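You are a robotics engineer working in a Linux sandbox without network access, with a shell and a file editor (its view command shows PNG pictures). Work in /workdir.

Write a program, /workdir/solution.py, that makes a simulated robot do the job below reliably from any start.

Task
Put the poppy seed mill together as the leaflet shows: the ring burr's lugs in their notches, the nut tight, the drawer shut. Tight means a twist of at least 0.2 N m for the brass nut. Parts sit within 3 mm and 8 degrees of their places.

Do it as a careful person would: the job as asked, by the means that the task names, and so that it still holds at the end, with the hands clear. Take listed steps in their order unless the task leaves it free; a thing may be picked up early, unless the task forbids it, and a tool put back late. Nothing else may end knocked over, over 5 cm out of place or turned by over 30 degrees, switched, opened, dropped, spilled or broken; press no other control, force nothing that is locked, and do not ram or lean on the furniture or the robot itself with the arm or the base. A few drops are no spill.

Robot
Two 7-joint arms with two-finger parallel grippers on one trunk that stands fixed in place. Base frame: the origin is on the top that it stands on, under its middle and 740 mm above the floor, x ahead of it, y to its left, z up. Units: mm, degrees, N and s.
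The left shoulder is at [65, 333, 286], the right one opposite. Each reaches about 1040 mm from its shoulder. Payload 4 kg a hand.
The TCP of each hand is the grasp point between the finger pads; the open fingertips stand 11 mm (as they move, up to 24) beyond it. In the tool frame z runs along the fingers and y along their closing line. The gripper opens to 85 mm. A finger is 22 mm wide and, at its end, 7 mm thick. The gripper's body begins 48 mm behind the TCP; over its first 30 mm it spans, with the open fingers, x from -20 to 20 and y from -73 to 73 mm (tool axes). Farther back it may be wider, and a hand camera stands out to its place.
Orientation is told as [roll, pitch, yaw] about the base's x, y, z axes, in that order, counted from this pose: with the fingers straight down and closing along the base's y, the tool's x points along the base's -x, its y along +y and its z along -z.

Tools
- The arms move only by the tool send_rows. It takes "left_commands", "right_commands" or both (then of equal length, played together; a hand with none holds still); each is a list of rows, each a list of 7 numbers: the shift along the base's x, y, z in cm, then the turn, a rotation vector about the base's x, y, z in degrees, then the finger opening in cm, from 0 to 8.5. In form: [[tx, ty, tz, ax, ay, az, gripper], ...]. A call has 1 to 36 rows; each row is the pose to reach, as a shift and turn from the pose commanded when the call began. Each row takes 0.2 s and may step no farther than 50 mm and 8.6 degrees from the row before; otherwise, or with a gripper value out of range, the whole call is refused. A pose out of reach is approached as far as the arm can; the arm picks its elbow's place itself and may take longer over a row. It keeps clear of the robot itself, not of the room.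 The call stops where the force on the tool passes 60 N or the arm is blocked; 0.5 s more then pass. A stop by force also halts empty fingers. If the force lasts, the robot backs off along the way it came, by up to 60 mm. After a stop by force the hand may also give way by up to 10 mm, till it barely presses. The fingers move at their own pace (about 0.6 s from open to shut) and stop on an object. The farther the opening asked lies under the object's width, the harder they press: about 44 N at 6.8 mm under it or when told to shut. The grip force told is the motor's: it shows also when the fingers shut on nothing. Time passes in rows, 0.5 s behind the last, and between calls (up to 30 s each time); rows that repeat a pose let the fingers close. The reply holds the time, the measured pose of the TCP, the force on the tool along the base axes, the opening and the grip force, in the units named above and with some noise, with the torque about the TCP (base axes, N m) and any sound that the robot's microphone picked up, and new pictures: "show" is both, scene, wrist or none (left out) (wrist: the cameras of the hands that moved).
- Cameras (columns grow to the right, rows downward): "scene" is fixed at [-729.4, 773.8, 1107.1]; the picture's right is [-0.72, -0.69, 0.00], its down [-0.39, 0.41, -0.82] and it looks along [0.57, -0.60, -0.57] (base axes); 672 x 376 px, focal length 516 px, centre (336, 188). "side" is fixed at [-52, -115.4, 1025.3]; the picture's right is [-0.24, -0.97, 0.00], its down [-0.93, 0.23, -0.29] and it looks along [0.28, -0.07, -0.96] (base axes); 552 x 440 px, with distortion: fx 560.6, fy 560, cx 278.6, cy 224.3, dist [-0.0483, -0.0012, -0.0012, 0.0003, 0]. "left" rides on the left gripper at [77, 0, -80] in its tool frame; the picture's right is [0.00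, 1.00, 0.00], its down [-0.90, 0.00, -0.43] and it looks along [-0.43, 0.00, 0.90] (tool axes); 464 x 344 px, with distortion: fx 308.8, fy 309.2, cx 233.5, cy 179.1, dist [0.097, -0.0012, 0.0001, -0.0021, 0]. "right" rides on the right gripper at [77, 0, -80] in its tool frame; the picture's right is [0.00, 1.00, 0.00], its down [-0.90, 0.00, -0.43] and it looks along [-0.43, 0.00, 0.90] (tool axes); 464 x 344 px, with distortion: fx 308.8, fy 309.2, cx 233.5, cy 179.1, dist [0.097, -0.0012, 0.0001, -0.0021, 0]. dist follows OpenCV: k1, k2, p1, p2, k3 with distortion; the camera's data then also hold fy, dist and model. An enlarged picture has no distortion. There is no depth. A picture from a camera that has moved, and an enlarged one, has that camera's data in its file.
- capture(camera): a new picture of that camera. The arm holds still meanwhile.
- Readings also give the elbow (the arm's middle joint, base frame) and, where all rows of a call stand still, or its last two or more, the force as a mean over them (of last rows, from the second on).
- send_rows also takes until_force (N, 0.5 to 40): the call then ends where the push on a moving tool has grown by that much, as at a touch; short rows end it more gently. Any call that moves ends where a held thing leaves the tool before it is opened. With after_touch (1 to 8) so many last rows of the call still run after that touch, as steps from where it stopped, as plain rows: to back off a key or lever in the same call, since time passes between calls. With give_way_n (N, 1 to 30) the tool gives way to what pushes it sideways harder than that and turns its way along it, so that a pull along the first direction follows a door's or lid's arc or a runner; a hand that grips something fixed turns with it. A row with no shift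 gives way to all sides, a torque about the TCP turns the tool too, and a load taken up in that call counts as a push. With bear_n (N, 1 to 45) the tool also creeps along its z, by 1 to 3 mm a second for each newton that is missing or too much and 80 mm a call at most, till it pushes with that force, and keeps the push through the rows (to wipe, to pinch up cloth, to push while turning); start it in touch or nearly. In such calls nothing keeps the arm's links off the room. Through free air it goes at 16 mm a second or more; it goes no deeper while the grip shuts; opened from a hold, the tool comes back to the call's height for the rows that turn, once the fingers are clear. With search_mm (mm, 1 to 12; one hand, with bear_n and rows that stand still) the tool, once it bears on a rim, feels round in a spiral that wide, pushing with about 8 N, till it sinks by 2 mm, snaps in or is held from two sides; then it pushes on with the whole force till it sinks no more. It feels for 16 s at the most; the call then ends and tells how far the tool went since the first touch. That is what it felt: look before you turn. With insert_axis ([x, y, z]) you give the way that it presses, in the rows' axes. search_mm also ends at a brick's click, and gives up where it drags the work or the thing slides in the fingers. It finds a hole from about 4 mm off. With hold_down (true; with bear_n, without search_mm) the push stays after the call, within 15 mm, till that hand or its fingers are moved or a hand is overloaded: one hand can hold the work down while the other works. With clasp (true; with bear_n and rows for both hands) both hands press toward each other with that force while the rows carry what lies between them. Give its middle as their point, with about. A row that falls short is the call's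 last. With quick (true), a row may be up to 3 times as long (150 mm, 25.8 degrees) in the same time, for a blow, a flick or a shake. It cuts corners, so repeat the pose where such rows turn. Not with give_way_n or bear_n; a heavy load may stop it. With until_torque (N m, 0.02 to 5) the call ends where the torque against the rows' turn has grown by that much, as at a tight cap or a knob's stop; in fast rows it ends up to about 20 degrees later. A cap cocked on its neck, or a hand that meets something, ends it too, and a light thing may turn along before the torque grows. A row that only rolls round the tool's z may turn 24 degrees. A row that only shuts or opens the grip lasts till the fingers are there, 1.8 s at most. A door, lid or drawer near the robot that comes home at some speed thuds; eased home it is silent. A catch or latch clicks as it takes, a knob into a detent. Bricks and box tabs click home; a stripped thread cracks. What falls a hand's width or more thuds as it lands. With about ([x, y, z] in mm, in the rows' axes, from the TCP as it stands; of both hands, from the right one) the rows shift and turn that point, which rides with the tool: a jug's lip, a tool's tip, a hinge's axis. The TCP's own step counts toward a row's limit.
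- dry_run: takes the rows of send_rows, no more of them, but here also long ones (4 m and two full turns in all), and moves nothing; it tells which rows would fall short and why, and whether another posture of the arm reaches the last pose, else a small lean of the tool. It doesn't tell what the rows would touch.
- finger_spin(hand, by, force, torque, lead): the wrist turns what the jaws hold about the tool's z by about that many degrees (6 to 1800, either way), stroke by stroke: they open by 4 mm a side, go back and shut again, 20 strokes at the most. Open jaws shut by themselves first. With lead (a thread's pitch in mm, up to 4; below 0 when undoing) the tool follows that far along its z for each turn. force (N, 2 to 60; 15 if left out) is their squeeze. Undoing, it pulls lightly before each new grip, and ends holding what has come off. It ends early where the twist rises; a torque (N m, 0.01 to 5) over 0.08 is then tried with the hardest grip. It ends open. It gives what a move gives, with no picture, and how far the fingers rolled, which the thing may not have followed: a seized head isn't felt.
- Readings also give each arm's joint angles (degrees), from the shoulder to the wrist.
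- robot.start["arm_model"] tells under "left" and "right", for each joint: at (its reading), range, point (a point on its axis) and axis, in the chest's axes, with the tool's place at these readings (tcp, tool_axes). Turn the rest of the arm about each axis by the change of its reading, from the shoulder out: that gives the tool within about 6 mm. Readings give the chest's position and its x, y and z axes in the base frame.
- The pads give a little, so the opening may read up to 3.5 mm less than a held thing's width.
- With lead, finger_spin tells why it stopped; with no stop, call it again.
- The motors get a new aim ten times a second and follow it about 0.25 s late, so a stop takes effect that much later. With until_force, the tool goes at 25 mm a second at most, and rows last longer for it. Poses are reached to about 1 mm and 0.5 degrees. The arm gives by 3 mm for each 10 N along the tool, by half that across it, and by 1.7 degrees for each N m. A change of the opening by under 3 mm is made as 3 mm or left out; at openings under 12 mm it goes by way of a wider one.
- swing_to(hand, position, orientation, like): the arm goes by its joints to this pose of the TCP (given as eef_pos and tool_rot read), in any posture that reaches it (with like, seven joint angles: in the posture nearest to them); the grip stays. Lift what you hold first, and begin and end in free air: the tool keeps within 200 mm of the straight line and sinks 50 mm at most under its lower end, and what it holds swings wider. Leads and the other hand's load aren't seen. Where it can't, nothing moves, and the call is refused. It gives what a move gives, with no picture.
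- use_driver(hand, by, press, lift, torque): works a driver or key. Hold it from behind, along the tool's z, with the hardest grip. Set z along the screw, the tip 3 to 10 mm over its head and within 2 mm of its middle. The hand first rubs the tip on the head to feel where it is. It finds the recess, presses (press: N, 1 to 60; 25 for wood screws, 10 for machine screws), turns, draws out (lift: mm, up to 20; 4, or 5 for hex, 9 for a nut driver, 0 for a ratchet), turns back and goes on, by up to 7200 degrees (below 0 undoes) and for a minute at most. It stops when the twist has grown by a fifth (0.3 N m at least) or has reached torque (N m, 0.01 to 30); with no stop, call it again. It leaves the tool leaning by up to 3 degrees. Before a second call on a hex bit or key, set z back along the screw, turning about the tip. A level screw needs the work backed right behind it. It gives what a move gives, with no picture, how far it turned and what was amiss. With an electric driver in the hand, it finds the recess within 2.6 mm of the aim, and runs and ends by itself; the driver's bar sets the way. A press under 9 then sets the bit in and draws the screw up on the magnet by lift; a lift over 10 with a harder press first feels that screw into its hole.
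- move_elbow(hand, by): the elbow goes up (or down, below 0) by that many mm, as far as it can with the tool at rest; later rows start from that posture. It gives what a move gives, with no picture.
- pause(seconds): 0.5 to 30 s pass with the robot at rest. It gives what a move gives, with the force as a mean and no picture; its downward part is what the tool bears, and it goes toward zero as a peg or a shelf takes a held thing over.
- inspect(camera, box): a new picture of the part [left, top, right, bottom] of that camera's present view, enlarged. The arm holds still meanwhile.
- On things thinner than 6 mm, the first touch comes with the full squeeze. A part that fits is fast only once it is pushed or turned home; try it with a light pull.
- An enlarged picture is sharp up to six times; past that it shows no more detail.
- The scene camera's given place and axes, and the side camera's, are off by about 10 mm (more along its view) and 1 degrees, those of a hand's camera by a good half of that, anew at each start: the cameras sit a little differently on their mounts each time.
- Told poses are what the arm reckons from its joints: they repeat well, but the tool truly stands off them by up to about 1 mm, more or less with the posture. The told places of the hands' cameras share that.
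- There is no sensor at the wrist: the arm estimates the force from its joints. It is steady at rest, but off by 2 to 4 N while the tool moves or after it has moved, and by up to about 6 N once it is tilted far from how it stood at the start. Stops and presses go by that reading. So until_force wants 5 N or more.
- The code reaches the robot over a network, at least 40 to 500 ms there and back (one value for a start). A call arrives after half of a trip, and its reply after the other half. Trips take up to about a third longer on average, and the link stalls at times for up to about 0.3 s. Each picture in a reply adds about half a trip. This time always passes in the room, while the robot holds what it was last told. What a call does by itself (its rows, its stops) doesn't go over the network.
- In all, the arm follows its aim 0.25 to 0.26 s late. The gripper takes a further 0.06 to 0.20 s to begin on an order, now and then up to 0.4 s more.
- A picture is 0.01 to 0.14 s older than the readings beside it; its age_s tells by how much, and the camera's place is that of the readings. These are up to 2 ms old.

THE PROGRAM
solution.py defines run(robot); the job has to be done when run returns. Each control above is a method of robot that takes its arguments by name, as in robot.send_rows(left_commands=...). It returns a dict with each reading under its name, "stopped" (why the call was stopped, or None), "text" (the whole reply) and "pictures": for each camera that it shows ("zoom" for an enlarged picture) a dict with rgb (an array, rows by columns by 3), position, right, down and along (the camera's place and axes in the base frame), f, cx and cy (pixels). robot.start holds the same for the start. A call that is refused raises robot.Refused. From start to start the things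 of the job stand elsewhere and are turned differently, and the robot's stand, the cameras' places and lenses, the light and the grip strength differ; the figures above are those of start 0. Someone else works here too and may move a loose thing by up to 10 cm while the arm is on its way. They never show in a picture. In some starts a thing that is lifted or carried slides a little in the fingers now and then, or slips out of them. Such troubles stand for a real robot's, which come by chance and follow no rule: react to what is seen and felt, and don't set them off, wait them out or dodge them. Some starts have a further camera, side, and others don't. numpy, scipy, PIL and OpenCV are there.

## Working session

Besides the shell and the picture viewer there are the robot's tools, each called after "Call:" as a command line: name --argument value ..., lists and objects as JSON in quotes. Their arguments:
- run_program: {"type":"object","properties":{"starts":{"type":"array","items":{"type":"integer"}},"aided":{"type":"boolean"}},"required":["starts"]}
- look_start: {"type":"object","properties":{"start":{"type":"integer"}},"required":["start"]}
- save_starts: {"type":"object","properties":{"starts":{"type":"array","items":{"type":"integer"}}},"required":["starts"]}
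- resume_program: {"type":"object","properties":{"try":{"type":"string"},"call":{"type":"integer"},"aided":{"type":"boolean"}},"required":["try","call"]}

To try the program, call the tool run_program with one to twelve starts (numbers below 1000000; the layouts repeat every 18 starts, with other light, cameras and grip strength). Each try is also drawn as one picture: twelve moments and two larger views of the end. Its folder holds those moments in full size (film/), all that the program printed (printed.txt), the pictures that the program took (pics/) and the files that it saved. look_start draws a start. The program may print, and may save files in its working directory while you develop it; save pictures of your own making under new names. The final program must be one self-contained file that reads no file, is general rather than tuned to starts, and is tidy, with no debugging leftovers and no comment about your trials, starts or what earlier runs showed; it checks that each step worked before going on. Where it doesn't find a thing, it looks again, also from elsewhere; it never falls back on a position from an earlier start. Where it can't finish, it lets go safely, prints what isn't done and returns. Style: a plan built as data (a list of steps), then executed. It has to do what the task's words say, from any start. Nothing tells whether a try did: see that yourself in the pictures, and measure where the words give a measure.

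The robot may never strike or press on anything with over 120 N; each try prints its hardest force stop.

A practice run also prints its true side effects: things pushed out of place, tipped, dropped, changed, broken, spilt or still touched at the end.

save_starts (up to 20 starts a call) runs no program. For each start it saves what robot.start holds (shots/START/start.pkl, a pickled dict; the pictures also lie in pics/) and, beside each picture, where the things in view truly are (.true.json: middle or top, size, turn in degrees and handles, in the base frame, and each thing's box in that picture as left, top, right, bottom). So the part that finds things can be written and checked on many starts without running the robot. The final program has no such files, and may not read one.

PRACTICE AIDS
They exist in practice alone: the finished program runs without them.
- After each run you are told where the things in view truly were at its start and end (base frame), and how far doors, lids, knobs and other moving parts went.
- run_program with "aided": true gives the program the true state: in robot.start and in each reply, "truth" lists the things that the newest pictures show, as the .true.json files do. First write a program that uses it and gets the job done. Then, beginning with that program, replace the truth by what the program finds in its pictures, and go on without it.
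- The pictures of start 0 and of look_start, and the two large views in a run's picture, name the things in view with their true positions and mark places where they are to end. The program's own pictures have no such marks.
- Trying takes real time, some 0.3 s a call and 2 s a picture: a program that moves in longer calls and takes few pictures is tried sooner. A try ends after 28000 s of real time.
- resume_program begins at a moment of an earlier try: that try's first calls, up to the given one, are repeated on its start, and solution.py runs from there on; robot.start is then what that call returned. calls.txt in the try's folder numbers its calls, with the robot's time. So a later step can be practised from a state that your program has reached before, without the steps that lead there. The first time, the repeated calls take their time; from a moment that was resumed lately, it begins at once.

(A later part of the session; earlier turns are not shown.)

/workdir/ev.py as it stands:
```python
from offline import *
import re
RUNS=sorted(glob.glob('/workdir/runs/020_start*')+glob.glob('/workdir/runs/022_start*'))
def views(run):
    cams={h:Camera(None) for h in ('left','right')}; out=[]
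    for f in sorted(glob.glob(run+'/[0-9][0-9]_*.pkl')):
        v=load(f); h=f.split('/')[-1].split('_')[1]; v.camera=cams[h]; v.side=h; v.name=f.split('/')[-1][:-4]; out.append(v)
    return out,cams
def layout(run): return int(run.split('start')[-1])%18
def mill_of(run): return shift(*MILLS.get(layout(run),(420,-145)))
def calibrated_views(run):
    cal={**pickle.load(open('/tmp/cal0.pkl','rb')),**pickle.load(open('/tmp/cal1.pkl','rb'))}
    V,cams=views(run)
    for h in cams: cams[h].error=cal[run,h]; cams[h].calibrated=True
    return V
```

View /workdir/start0/pics/000_side.png

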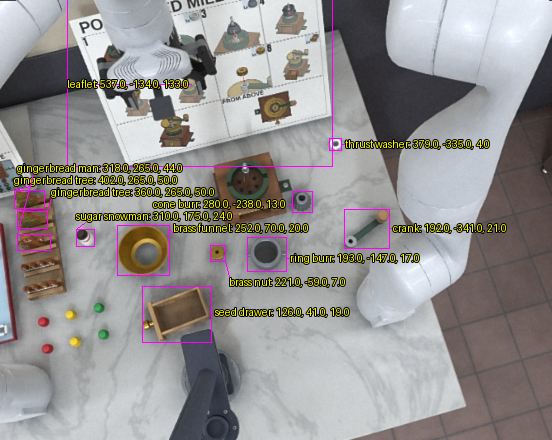

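View /workdir/start0/pics/000_scene.png

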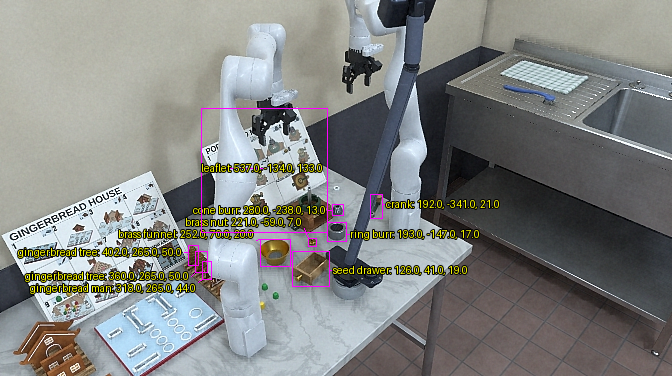

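```bash
cd /workdir && for f in m5 m6 m7 m8 m9; do echo "#### $f"; cat $f.py; done; cat /tmp/e4.py; cat mont.py show.py; ls runs
```

```text
#### m5
def run(robot):
    robot = Spy(robot); T = dict(robot.truth)
    L, R = Arm(robot, 'left'), Arm(robot, 'right')
    R.camera.error = np.array([1.46, 4.65, -2.43, -.39, .22, .21]); R.camera.calibrated = True
    L.swing(tool_at((300, 570, 400), 180)); mill = shift(419.28, -144.34) @ turn('z', .1); others = []
    for sh, tool, w, seat, stop, sym in ((WASHER, pinch(0, 1.5, 23, 15), 23, shift(z=58), 24, ALL), (CONE, pinch(0, 2, 38), 38, shift(z=66), 18, ALL),
            (RING, pinch(0, 24, 57, 20), 57, shift(z=58) @ turn('z', 90), -2, (0, 180)), (FUNNEL, wall(0), 4, shift(z=82), -5, ALL), (CRANK, pinch(0, 2, 22), 22, shift(z=128) @ turn('z', -90), -2, (0,))):
        held = pick(robot, R, sh, stand(T, sh), tool, w, ALL if sh is not CRANK else (0, 180))
        held, S = place(robot, R, sh, held, mill, seat, sym, w, stop, others)
        leave(robot, R, sh, w, mill); others.append((S, sh.solids))
#### m6
def run(robot):
    robot, L, R = resume(robot, 7)
    R.camera.error = np.array([1.46, 4.65, -2.43, -.39, .22, .21]); R.camera.calibrated = True
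    mill = shift(419.28, -144.34) @ turn('z', .1); others = [(mill @ shift(z=82), FUNNEL.solids), (mill @ shift(z=58), RING.solids), (mill @ shift(z=66), CONE.solids)]
    held = pick(robot, R, CRANK, shift(238.9, -249.3) @ turn('z', -108.3), pinch(0, 2, 22, 20, 180), 22, (0,))
    held, S = place(robot, R, CRANK, held, mill, shift(z=128) @ turn('z', -90), (0,), 22, 13, others)
    R.settle(moved(S @ invert(held), 13 * UP)); robot.st('right', 'settled'); print('   part', pv(invert(S) @ R.pose @ held))
    v = R.look(mill[:3, 3] + 145 * UP, 25); overlay(v, [(CRANK, R.pose @ held)], 'crank4')
    r = R.move(UP * -16, pace=1, until_force=7); robot.st('right', 'in'); print('   part', pv(invert(S) @ R.pose @ held))
    if (invert(S) @ R.pose @ held)[2, 3] > 4:
        R.send(np.zeros((2, 6)), bear_n=9, search_mm=3, insert_axis=[0, 0, -1]); robot.st('right', 'search'); print('   part', pv(invert(S) @ R.pose @ held))
    v = R.look(mill[:3, 3] + 135 * UP, 25); overlay(v, [(CRANK, R.pose @ held)], 'crank5')
    leave(robot, R, CRANK, 22, mill)
    held = pick(robot, R, NUT, shift(141.2, -210.4), pinch(0, 2, 26, 25), 26, ALL)
    P = np.array([shift(340, -330) @ turn('z', a) @ invert(held) for a in ALL]); i, m = best(R, P)
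    R.swing(moved(P[i], 180 * UP)); R.go(moved(P[i], 10 * UP)); R.move(-12 * UP, pace=2, until_force=7); robot.st('right', 'put'); print(pv(R.pose @ held)); R.grip(38); up(R)
    held = pick(robot, R, NUT, shift(340, -330), pinch(0, 2, 26), 26, ALL)
    held, S = place(robot, R, NUT, held, mill, shift(z=140), (0, 45, 90, 135, 180, 225, 270, 315), 26, 17, others)
    R.settle(moved(S @ invert(held), 17 * UP)); robot.st('right', 'settled'); print('   part', pv(invert(S) @ R.pose @ held))
    r = R.move(UP * -16, pace=1, until_force=6); robot.st('right', 'in'); print('   part', pv(invert(S) @ R.pose @ held))
    v = R.look(mill[:3, 3] + 155 * UP, 25); overlay(v, [(NUT, R.pose @ held)], 'nut5'); print(robot.truth.get(NUT.name), R.joints)
#### m7
def run(robot):
    robot, L, R = resume(robot, 7)
    R.camera.error = np.array([1.46, 4.65, -2.43, -.39, .22, .21]); R.camera.calibrated = True
    mill = shift(419.28, -144.34) @ turn('z', .1); others = [(mill @ shift(z=82), FUNNEL.solids), (mill @ shift(z=58), RING.solids), (mill @ shift(z=128) @ turn('z', -90), CRANK.solids)]
    held = pick(robot, R, NUT, shift(141.2, -210.4), pinch(0, 2, 26, -25), 26, ALL)
    P = np.array([shift(330, -330) @ turn('z', a) @ invert(held) for a in ALL]); i, m = best(R, P)
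    sw(R, moved(P[i], 180 * UP))
    R.go(moved(P[i], 10 * UP)); R.move(-12 * UP, pace=2, until_force=7); robot.st('right', 'put'); print(pv(R.pose @ held)); R.grip(38); up(R)
    held = pick(robot, R, NUT, shift(330, -330), pinch(0, 2, 26), 26, ALL)
    held, S = place(robot, R, NUT, held, mill, shift(z=140), (0, 45, 90, 135, 180, 225, 270, 315), 26, 19, others)
    for d in ([.3, 0, 0], [.3, 0, 0], [.3, 0, 0], [-.3, 0, 0], [-.3, 0, 0], [-.3, 0, 0], [0, .5, 0], [0, .5, 0], [0, -.5, 0], [0, -.5, 0], [0, 0, 0], [0, 0, 0], [0, 0, 1], [0, 0, 1], [0, 0, -1], [0, 0, -1]):
        p = R.pose[:3, 3].copy(); R.move(np.array(d, float)); print(d, R.pose[:3, 3] - p)
    R.settle(moved(S @ invert(held), 17 * UP)); robot.st('right', 'settled'); print('   part', pv(invert(S) @ R.pose @ held))
    r = R.move(UP * -16, pace=1, until_force=6); robot.st('right', 'in'); print('   part', pv(invert(S) @ R.pose @ held))
    v = R.look(mill[:3, 3] + 155 * UP, 25); overlay(v, [(NUT, R.pose @ held)], 'nut5'); print(robot.truth.get(NUT.name), R.joints)
#### m8
def run(robot):
    robot, L, R = resume(robot, 7)
    R.camera.error = np.array([1.46, 4.65, -2.43, -.39, .22, .21]); R.camera.calibrated = True
    mill = shift(419.28, -144.34) @ turn('z', .1); z = 140.0
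    def tr():
        v = R.look(mill[:3, 3] + 150 * UP, 30); n, c = robot.truth.get(NUT.name), robot.truth.get(CRANK.name); print('    nut', n['foot_top_z'], n['yaw'], 'crank', c['yaw'], c['tilt'], c['centre']); return v
    def roll(deg, dz=0, step=24, **kw):
        n = int(np.ceil(abs(deg) / step)); return R.send(np.outer(np.arange(1, n + 1) / n, [0, 0, dz, 0, 0, deg]), **kw)
    print(R.joints); up(R, 230); sw(R, tool_at(mill[:3, 3] + 230 * UP, -140)); print(R.joints)
    for step in (8, 24):
        for d in (40, 40, 40, -120, -40, -40, -40, 120): roll(d, step=step); print(step, d, R.joints, robot.last['time_s'])
        sw(R, tool_at(mill[:3, 3] + 230 * UP, -140))
    roll(30, step=8); R.go(tool_at(mill[:3, 3] + UP * (z + 4 + 23.6), heading(R.pose @ FINGERS_DOWN)))
    R.grip(0); tr()
    for k in range(12):
        r = roll(-12, step=4); robot.st('right', 'turned'); tr()
        if abs(robot.last['right_wrist_torque'][2]) > .6: break
    R.grip(38); robot.st('right', 'open'); tr()
#### m9
def knob(roll,tilt,yaw): return shift(-26,0,KNOB_Z)@turn('x',roll)@turn('y',-tilt)@turn('z',yaw)@FINGERS_DOWN@shift(z=7-fingertips(17))
def run(robot):
    robot, L, R = resume(robot, 7)
    R.camera.error = np.array([1.46, 4.65, -2.43, -.39, .22, .21]); R.camera.calibrated = True
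    mill = shift(419.28, -144.34) @ turn('z', .1); z = 140.0
    def tr():
        v = R.look(mill[:3, 3] + 150 * UP, 30); n, c = robot.truth.get(NUT.name), robot.truth.get(CRANK.name); return ' nut', n['yaw'], 'crank', c['yaw']
    def roll(deg, dz=0, step=8, **kw):
        n = int(np.ceil(abs(deg) / step)); return R.send(np.outer(np.arange(1, n + 1) / n, [0, 0, dz, 0, 0, deg]), **kw)
    R.move(-1.5 * UP); roll(150)
    for tq, step in ((.15, 4), (.25, 4), (.35, 4), (.5, 4), (.25, 8), (.35, 8), (.5, 8)):
        R.grip(0); h = heading(R.pose @ FINGERS_DOWN)
        r = roll(-64, step=step, until_torque=tq); d = (heading(R.pose @ FINGERS_DOWN) - h + 180) % 360 - 180
        print(tq, step, 'turned', round(d, 1), robot.last['right_wrist_torque'], tr())
        R.grip(38); roll(-d)
    up(R, 240)
    D = shift(226.1, -10.4) @ turn('z', -131.6)
    opts = [(r, t, y) for r in (0, -25, 25) for t in (10, 20, 0) for y in (0, 180)]
    i, m = best(R, np.array([D @ knob(*o) for o in opts])); print(opts[i], m); g = D @ knob(*opts[i])
    R.grip(29); sw(R, raised(g @ shift(z=-75))); R.go(g @ shift(z=-75)); R.settle(g @ shift(z=-25)); R.go(g, until_force=8); held = invert(R.pose) @ D
    R.grip(0); robot.st('right', 'grip'); R.move(30 * UP, pace=8); robot.st('right', 'lift')
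    for k in range(3):
        v = R.look(carry(R.pose @ held, np.array([DRAWER.middle]))[0], 75); p, s = refine(v, DRAWER, R.pose @ held, [3, 3, 3, 8, 8, 8], (4, 2.5, 1.5, .8, .5)); overlay(v, [(DRAWER, p)], 'd%d' % k)
        print(pv(invert(R.pose @ held) @ p), s, robot.truth[DRAWER.name]); robot.pause(seconds=5)
import sys; sys.path.insert(0,'/workdir')
from ev import *
for run in RUNS[int(sys.argv[1])::2]:
    V=[v for v in calibrated_views(run) if 'round' in v.name]; T=truth(layout(run)); others=[(mill_of(run),MILL.solids)]; row=[]; t0=time.time()
    for sh in PARTS:
        true=stand(T,sh); txt=[]; F=[]
        for v in V:
            f=detect(v,sh,others); vis=v.sees(carry(true,sh.face[:,:3]),others).mean()
            if f:
                F.append(f); e=np.linalg.norm((carry(f[0],np.array([sh.middle]))-carry(true,np.array([sh.middle])))[0,:2]); dy=(heading(invert(true)@f[0])+sh.period/2)%sh.period-sh.period/2 if sh.period else 0
                txt.append('%.2f'%f[1]+('' if e<6 and abs(dy)<3 else '(BAD %.0f %.0f)'%(e,dy)))
            else: txt.append('-' if vis<.8 else 'MISS')
        if F: others.append((max(F,key=lambda f:f[1])[0],sh.solids))
        row.append(sh.name.split()[-1 if sh not in (CONE,RING) else 0][:4]+' '+','.join(txt))
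    print(run[-8:],' | '.join(row),'%.0fs'%(time.time()-t0))
import cv2,numpy as np,sys,os
def mont(files,out,cols=3,scale=1.0,rot=False):
    ims=[]
    for f in files:
        im=cv2.imread(f) if isinstance(f,str) else f.copy()
        if rot: im=cv2.rotate(im,cv2.ROTATE_180)
        im=cv2.resize(im,None,fx=scale,fy=scale,interpolation=cv2.INTER_CUBIC if scale>1 else cv2.INTER_AREA)
        if isinstance(f,str): cv2.putText(im,os.path.basename(f)[:-4],(4,16),0,.5,(0,0,255),1)
        ims.append(im)
    H=max(i.shape[0] for i in ims);W=max(i.shape[1] for i in ims)
    ims=[cv2.copyMakeBorder(i,0,H-i.shape[0],0,W-i.shape[1],0) for i in ims]
    while len(ims)%cols: ims.append(np.zeros_like(ims[0]))
    cv2.imwrite(out,np.vstack([np.hstack(ims[r:r+cols]) for r in range(0,len(ims),cols)]))
if __name__=='__main__':
    a=sys.argv
    mont(a[5:],a[1],int(a[2]),float(a[3]),bool(int(a[4])))
import sys; sys.path.insert(0,'/workdir')
from dev import *
from mont import mont
def show(files,cols=4,scale=1.0,out='v/a.png'):
    fs=[]
    for f in files:
        v=load(f); n='/tmp/'+f.split('/')[-1][:-4]+'.png'; cv2.imwrite(n,v.rgb.astype(np.uint8)[::-1,::-1,::-1]); fs.append(n)
    mont(fs,out,cols,scale)
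if __name__=='__main__': show(sys.argv[3:],int(sys.argv[1]),float(sys.argv[2]))
002_start6
003_start6
004_start6
005_start7
006_start7
007_start0
007_start11
007_start13
007_start3
007_start4
007_start5
008_start7
009_start7
010_start7
011_start7
012_start7
013_start7
014_start7
015_start7
016_start7
017_start7
018_start7
019_start7
020_start0
020_start11
020_start6
021_start7
022_start1
022_start2
022_start24
022_start29
022_start3
022_start4
022_start5
022_start8
022_start9
```

```bash
cd /workdir && cat runs/012_start7/printed.txt | cut -c1-260 | head -70; cat runs/013_start7/printed.txt | cut -c1-260 | head -30
```

```text
== thrust washer [222.37, -205.32, 0.0, 0.0, 0.0, -66.0] 0.96 60 5.4669963441151594
grip #11 30.6 [224.3, -206.3, 27.3] [0.0, 15.0, -5.8] F [0.5, -0.4, 0.8] T [-0.01, -0.03, -0.04] w 22.0 22.7
up #13 33.9 [224.3, -206.2, 214.6] [-0.1, 15.0, -5.8] F [0.5, -0.2, -0.2] T [0.04, 0.1, 0.12] w 22.0 22.6
in hand [0.41, -0.4, -0.03, -0.42, 0.18, -0.0] 0.62
mill [-0.39, 0.35, 0.19, 0.0, 0.0, 0.08] 0.82
in #22 46.3 [420.7, -146.3, 108.9] [0.0, 14.7, -44.6] F [0.8, 0.4, 1.7] T [-0.1, 0.16, 0.11] w 21.6 22.5
   part [0.28, 0.37, 23.67, -0.16, 0.03, 0.1]
open #23 47.6 [420.7, -146.3, 109.0] [0.0, 14.7, -44.6] F [0.8, 0.4, 1.7] T [-0.11, 0.15, 0.11] w 31.7 0.0
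{'name': 'thrust washer', 'centre': [420.0, -145.0, 62.0], 'size': [23.0, 23.0, 8.0], 'yaw': -122.0, 'tilt': 0, 'foot_top_z': [58.0, 66.0]}
== cone burr [310.15, -214.53, 0.0, 0.0, 0.0, -96.0] 0.79 135 6.803762081393188
grip #36 74.5 [310.4, -215.2, 24.2] [0.2, -0.1, 39.5] F [1.7, -0.6, 1.6] T [-0.02, 0.24, 0.15] w 37.6 22.6
    #37 send_rows stopped in row 4 (right hand): the held thing left the tool; the commanded pose is now the measured one
up #38 78.0 [310.8, -214.7, 215.3] [0.2, -0.1, 39.5] F [0.3, -1.7, 0.8] T [0.2, -0.07, -0.05] w 0.0 17.9
== cone burr [314.01, -212.8, -0.0, 0.0, 0.0, -96.0] 0.81 135 6.699806795291465
grip #48 88.7 [314.4, -212.4, 24.1] [0.2, -0.3, 39.0] F [-0.5, -0.4, 1.0] T [0.03, 0.11, -0.08] w 38.0 22.4
up #50 92.0 [314.6, -212.9, 215.1] [0.2, -0.3, 39.0] F [0.9, -0.2, -0.6] T [-0.06, 0.16, 0.09] w 38.0 23.1
in hand [-0.89, 0.11, 0.39, 0.25, 0.39, 0.0] 0.75
mill [-0.59, 0.17, 0.19, 0.0, 0.0, 0.12] 0.79
in #58 117.0 [418.4, -144.0, 107.9] [0.0, 0.4, -15.3] F [0.2, -0.4, 0.9] T [0.01, -0.14, -0.02] w 38.0 23.2
   part [-0.5, -0.42, 18.08, 0.04, 0.32, -0.3]
open #59 118.2 [418.4, -144.0, 108.0] [0.0, 0.4, -15.3] F [0.3, -1.0, 1.4] T [0.09, -0.04, 0.06] w 47.5 0.0
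{'name': 'cone burr', 'centre': [420.0, -144.0, 79.0], 'size': [39.0, 39.0, 26.0], 'yaw': -149.0, 'tilt': 0, 'foot_top_z': [66.0, 92.0]}
== ring burr [399.04, -304.4, 0.03, 0.0, 0.0, -49.94] 0.8 345 27.401115612335616
grip #72 132.3 [400.0, -306.4, 46.4] [-0.2, 20.1, -65.0] F [1.0, -0.8, -0.2] T [0.07, -0.04, 0.24] w 57.2 23.2
up #74 135.4 [399.4, -306.2, 215.4] [-0.3, 20.1, -65.0] F [-0.3, -0.3, -4.2] T [0.12, -0.01, 0.1] w 57.2 23.6
in hand [0.66, -0.85, 0.55, 0.34, -0.53, -1.21] 0.69
mill [0.22, 0.03, 0.08, 0.0, 0.0, -0.04] 0.69
    #84 send_rows stopped in row 35 (right hand): the force on the tool changed by as much as was asked; the commanded pose now lies on the row's line, as far along as the tool got
in #84 162.7 [418.9, -143.2, 105.7] [-0.7, 20.4, 76.0] F [0.8, -1.4, -0.8] T [0.23, 0.14, 0.29] w 56.3 21.6
   part [-0.24, 0.01, 2.09, 0.05, -0.15, -0.1]
open #85 163.9 [418.9, -143.2, 105.7] [-0.7, 20.4, 76.0] F [0.6, -1.7, 1.8] T [0.36, 0.13, 0.09] w 66.4 0.2
{'name': 'ring burr', 'centre': [420.0, -144.0, 75.0], 'size': [72.0, 58.0, 34.0], 'yaw': 88.0, 'tilt': 0, 'foot_top_z': [58.0, 92.0]}
== brass funnel [390.63, 66.4, -0.04, 0.0, 0.0, -69.0] 0.88 225 45.816892296770675
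grip #98 182.3 [346.1, 85.7, 44.1] [28.9, 0.0, -113.6] F [1.0, 0.3, 2.0] T [-0.14, 0.19, 0.09] w 4.9 21.0
up #100 185.4 [346.7, 85.1, 215.4] [28.8, -0.1, -113.7] F [1.1, -0.1, -0.3] T [-0.12, 0.23, 0.0] w 4.9 21.1
in hand [-1.63, -1.34, 0.2, -0.99, 0.89, -0.01] 0.77
mill [-0.1, 0.51, -0.24, 0.0, 0.0, 0.11] 0.68
    #110 send_rows stopped in row 25 (right hand): the force on the tool changed by as much as was asked; the commanded pose now lies on the row's line, as far along as the tool got
in #110 197.7 [395.1, -105.1, 135.9] [30.1, -0.3, -150.1] F [-0.1, -0.9, 2.8] T [0.17, 0.03, 0.08] w 4.9 21.4
   part [0.98, -0.17, 11.53, -0.14, 0.04, -0.09]
open #111 198.8 [395.1, -105.0, 135.9] [30.1, -0.3, -150.1] F [0.0, -0.7, 1.9] T [0.22, -0.07, 0.09] w 16.0 0.1
{'name': 'brass funnel', 'centre': [420.0, -145.0, 102.0], 'size': [96.0, 96.0, 40.0], 'yaw': -108.0, 'tilt': 0, 'foot_top_z': [82.0, 122.0]}
== crank [238.85, -249.28, -0.0, 0.0, 0.0, -108.28] 0.88 180 -7.685603773411231
    #120 send_rows right hand out of reach, approached as far as the arm can: row 1 (row 1: joint 4, 7 at its end (1 is at the shoulder); short by 18.0 mm and 1.0 degrees)
    #121 send_rows right hand out of reach, approached as far as the arm can: row 1 (row 1: joint 4, 7 at its end (1 is at the shoulder); short by 15.0 mm and 0.0 degrees)
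    #122 send_rows right hand out of reach, approached as far as the arm can: row 1 (row 1: joint 4, 7 at its end (1 is at the shoulder); short by 22.0 mm and 1.0 degrees)
    #123 send_rows right hand out of reach, approached as far as the arm can: row 1 (row 1: joint 4, 7 at its end (1 is at the shoulder); short by 21.0 mm and 0.0 degrees)
grip #124 216.7 [242.9, -249.2, 95.0] [0.8, 0.7, 71.1] F [0.3, -0.9, -0.2] T [-0.02, -0.08, -0.08] w 0.0 18.7
up #126 219.7 [242.7, -248.6, 214.8] [0.8, 0.4, 71.1] F [0.4, -0.8, 0.1] T [0.03, -0.02, -0.11] w 0.0 17.8
== crank [238.86, -249.34, -0.0, 0.0, 0.0, -108.26] 0.9 180 -7.587893072356792
    #132 send_rows right hand out of reach, approached as far as the arm can: row 1 (row 1: joint 4, 7 at its end (1 is at the shoulder); short by 18.0 mm and 0.0 degrees)
    #133 send_rows right hand out of reach, approached as far as the arm can: row 1 (row 1: joint 4, 7 at its end (1 is at the shoulder); short by 15.0 mm and 0.0 degrees)
    #134 send_rows right hand out of reach, approached as far as the arm can: row 1 (row 1: joint 4, 7 at its end (1 is at the shoulder); short by 22.0 mm and 0.0 degrees)
    #135 send_rows right hand out of reach, approached as far as the arm can: row 1 (row 1: joint 4, 7 at its end (1 is at the shoulder); short by 21.0 mm and 0.0 degrees)
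grip #136 233.7 [242.3, -247.7, 94.8] [0.7, 0.7, 71.8] F [-0.2, -0.5, -0.3] T [0.01, 0.06, 0.19] w 0.0 18.0
up #138 236.7 [242.8, -247.6, 214.9] [0.4, 0.6, 71.9] F [0.4, -0.8, 0.5] T [0.08, 0.06, 0.05] w 0.0 19.0
== crank [238.91, -249.47, -0.0, 0.0, 0.0, -108.29] 0.9 180 -7.590457508402096
    #144 send_rows right hand out of reach, approached as far as the arm can: row 1 (row 1: joint 4, 7 at its end (1 is at the shoulder); short by 19.0 mm and 0.0 degrees)
    #145 send_rows right hand out of reach, approached as far as the arm can: row 1 (row 1: joint 4, 7 at its end (1 is at the shoulder); short by 15.0 mm and 0.0 degrees)
    #146 send_rows right hand out of reach, approached as far as the arm can: row 1 (row 1: joint 4, 7 at its end (1 is at the shoulder); short by 22.0 mm and 0.0 degrees)
    #147 send_rows right hand out of reach, approached as far as the arm can: row 1 (row 1: joint 4, 7 at its end (1 is at the shoulder); short by 22.0 mm and 0.0 degrees)
grip #148 250.7 [242.2, -247.7, 95.2] [0.6, 0.6, 71.8] F [0.3, -1.1, 1.3] T [0.05, -0.07, -0.14] w 0.0 18.9
up #150 253.8 [242.8, -247.2, 215.6] [0.5, 0.6, 71.7] F [0.5, -0.5, 0.0] T [0.08, -0.04, -0.09] w 0.0 18.5
Traceback (most recent call last):
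ValueError: not enough values to unpack (expected 2, got 0)

During handling of the above exception, another exception occurred:
== crank [238.89, -249.29, 0.0, 0.0, 0.0, -108.38] 0.93 0 3.657954162557047
grip #8 216.3 [239.6, -246.3, 29.0] [-0.1, 20.0, 71.9] F [0.6, -1.2, 2.2] T [0.15, 0.12, 0.16] w 22.3 23.2
up #10 219.7 [239.7, -245.8, 215.1] [-0.2, 19.8, 72.0] F [0.8, -1.4, 0.2] T [0.19, 0.08, -0.17] w 22.3 23.6
in hand [-0.49, -0.05, 0.31, 0.3, 0.22, -0.11] 0.83
mill [-0.21, -0.35, -0.02, 0.0, 0.0, -0.12] 0.43
in #20 228.7 [419.4, -142.0, 169.3] [0.2, 20.6, 90.5] F [1.1, -1.5, 0.4] T [0.25, 0.19, -0.07] w 22.3 22.7
   part [0.46, 0.27, 12.74, 0.02, -0.48, -0.1]
settled #23 231.2 [419.3, -142.6, 169.6] [0.2, 20.3, 90.5] F [0.4, -1.6, 0.4] T [0.27, 0.08, -0.08] w 22.3 23.1
   part [0.91, 0.16, 13.02, 0.02, -0.18, -0.1]
    #25 send_rows stopped in row 17 (right hand): the force on the tool changed by as much as was asked; the commanded pose now lies on the row's line, as far along as the tool got
in #25 235.6 [419.3, -141.2, 156.8] [0.2, 20.3, 90.5] F [-0.6, -0.8, 2.1] T [0.18, 0.01, -0.05] w 22.3 23.1
   part [-0.49, 0.17, 0.22, 0.02, -0.18, -0.1]
open #27 236.8 [419.9, -142.1, 156.9] [0.2, 20.3, 90.9] F [0.1, -1.5, 2.2] T [0.3, 0.09, 0.01] w 30.8 0.1
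{'name': 'crank', 'centre': [420.0, -184.0, 145.0], 'size': [96.0, 23.0, 41.0], 'yaw': -90.0, 'tilt': 5, 'foot_top_z': [120.0, 170.0]}
== brass nut [141.48, -210.58, 0.0, 0.0, 0.0, 0.0] 0.95 120 -1.2657977861335326
    #39 send_rows right hand out of reach, approached as far as the arm can: row 1 (row 1: joint 4, 7 at its end (1 is at the shoulder); short by 8.0 mm and 0.0 degrees)
grip #40 250.5 [137.2, -202.5, 36.0] [0.0, 25.0, 119.8] F [0.0, -0.4, 2.3] T [0.13, 0.0, 0.03] w 0.0 18.7
up #42 253.6 [136.5, -202.5, 214.5] [-0.1, 24.8, 119.8] F [0.1, -1.6, 1.5] T [0.18, 0.07, -0.15] w 0.0 18.3
== brass nut [150.28, -219.36, 0.0, 0.0, 0.0, 0.0] 0.94 120 -1.208998663860939
    #51 send_rows right hand out of reach, approached as far as the arm can: row 1 (row 1: joint 4, 7 at its end (1 is at the shoulder); short by 24.0 mm and 0.0 degrees)
grip #52 263.7 [142.5, -205.9, 49.6] [0.5, 25.1, 120.3] F [0.8, -0.7, 3.0] T [0.03, 0.27, 0.02] w 0.0 18.7
up #54 266.8 [142.5, -206.3, 215.1] [0.3, 24.9, 120.3] F [-0.9, -1.1, 1.2] T [0.18, -0.06, 0.11] w 0.0 19.0
== brass nut [149.45, -219.12, -0.0, 0.0, 0.0, 0.0] 0.91 345 -1.507630082343212
grip #64 295.9 [154.7, -220.3, 27.9] [-0.2, 24.8, -14.8] F [-0.8, -0.5, -0.6] T [-0.1, -0.17, 0.13] w 26.8 23.1
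up #66 299.2 [153.9, -220.2, 214.9] [-0.1, 24.9, -14.7] F [0.0, -0.9, -0.8] T [0.32, -0.18, -0.2] w 26.8 22.7
Traceback (most recent call last):
```

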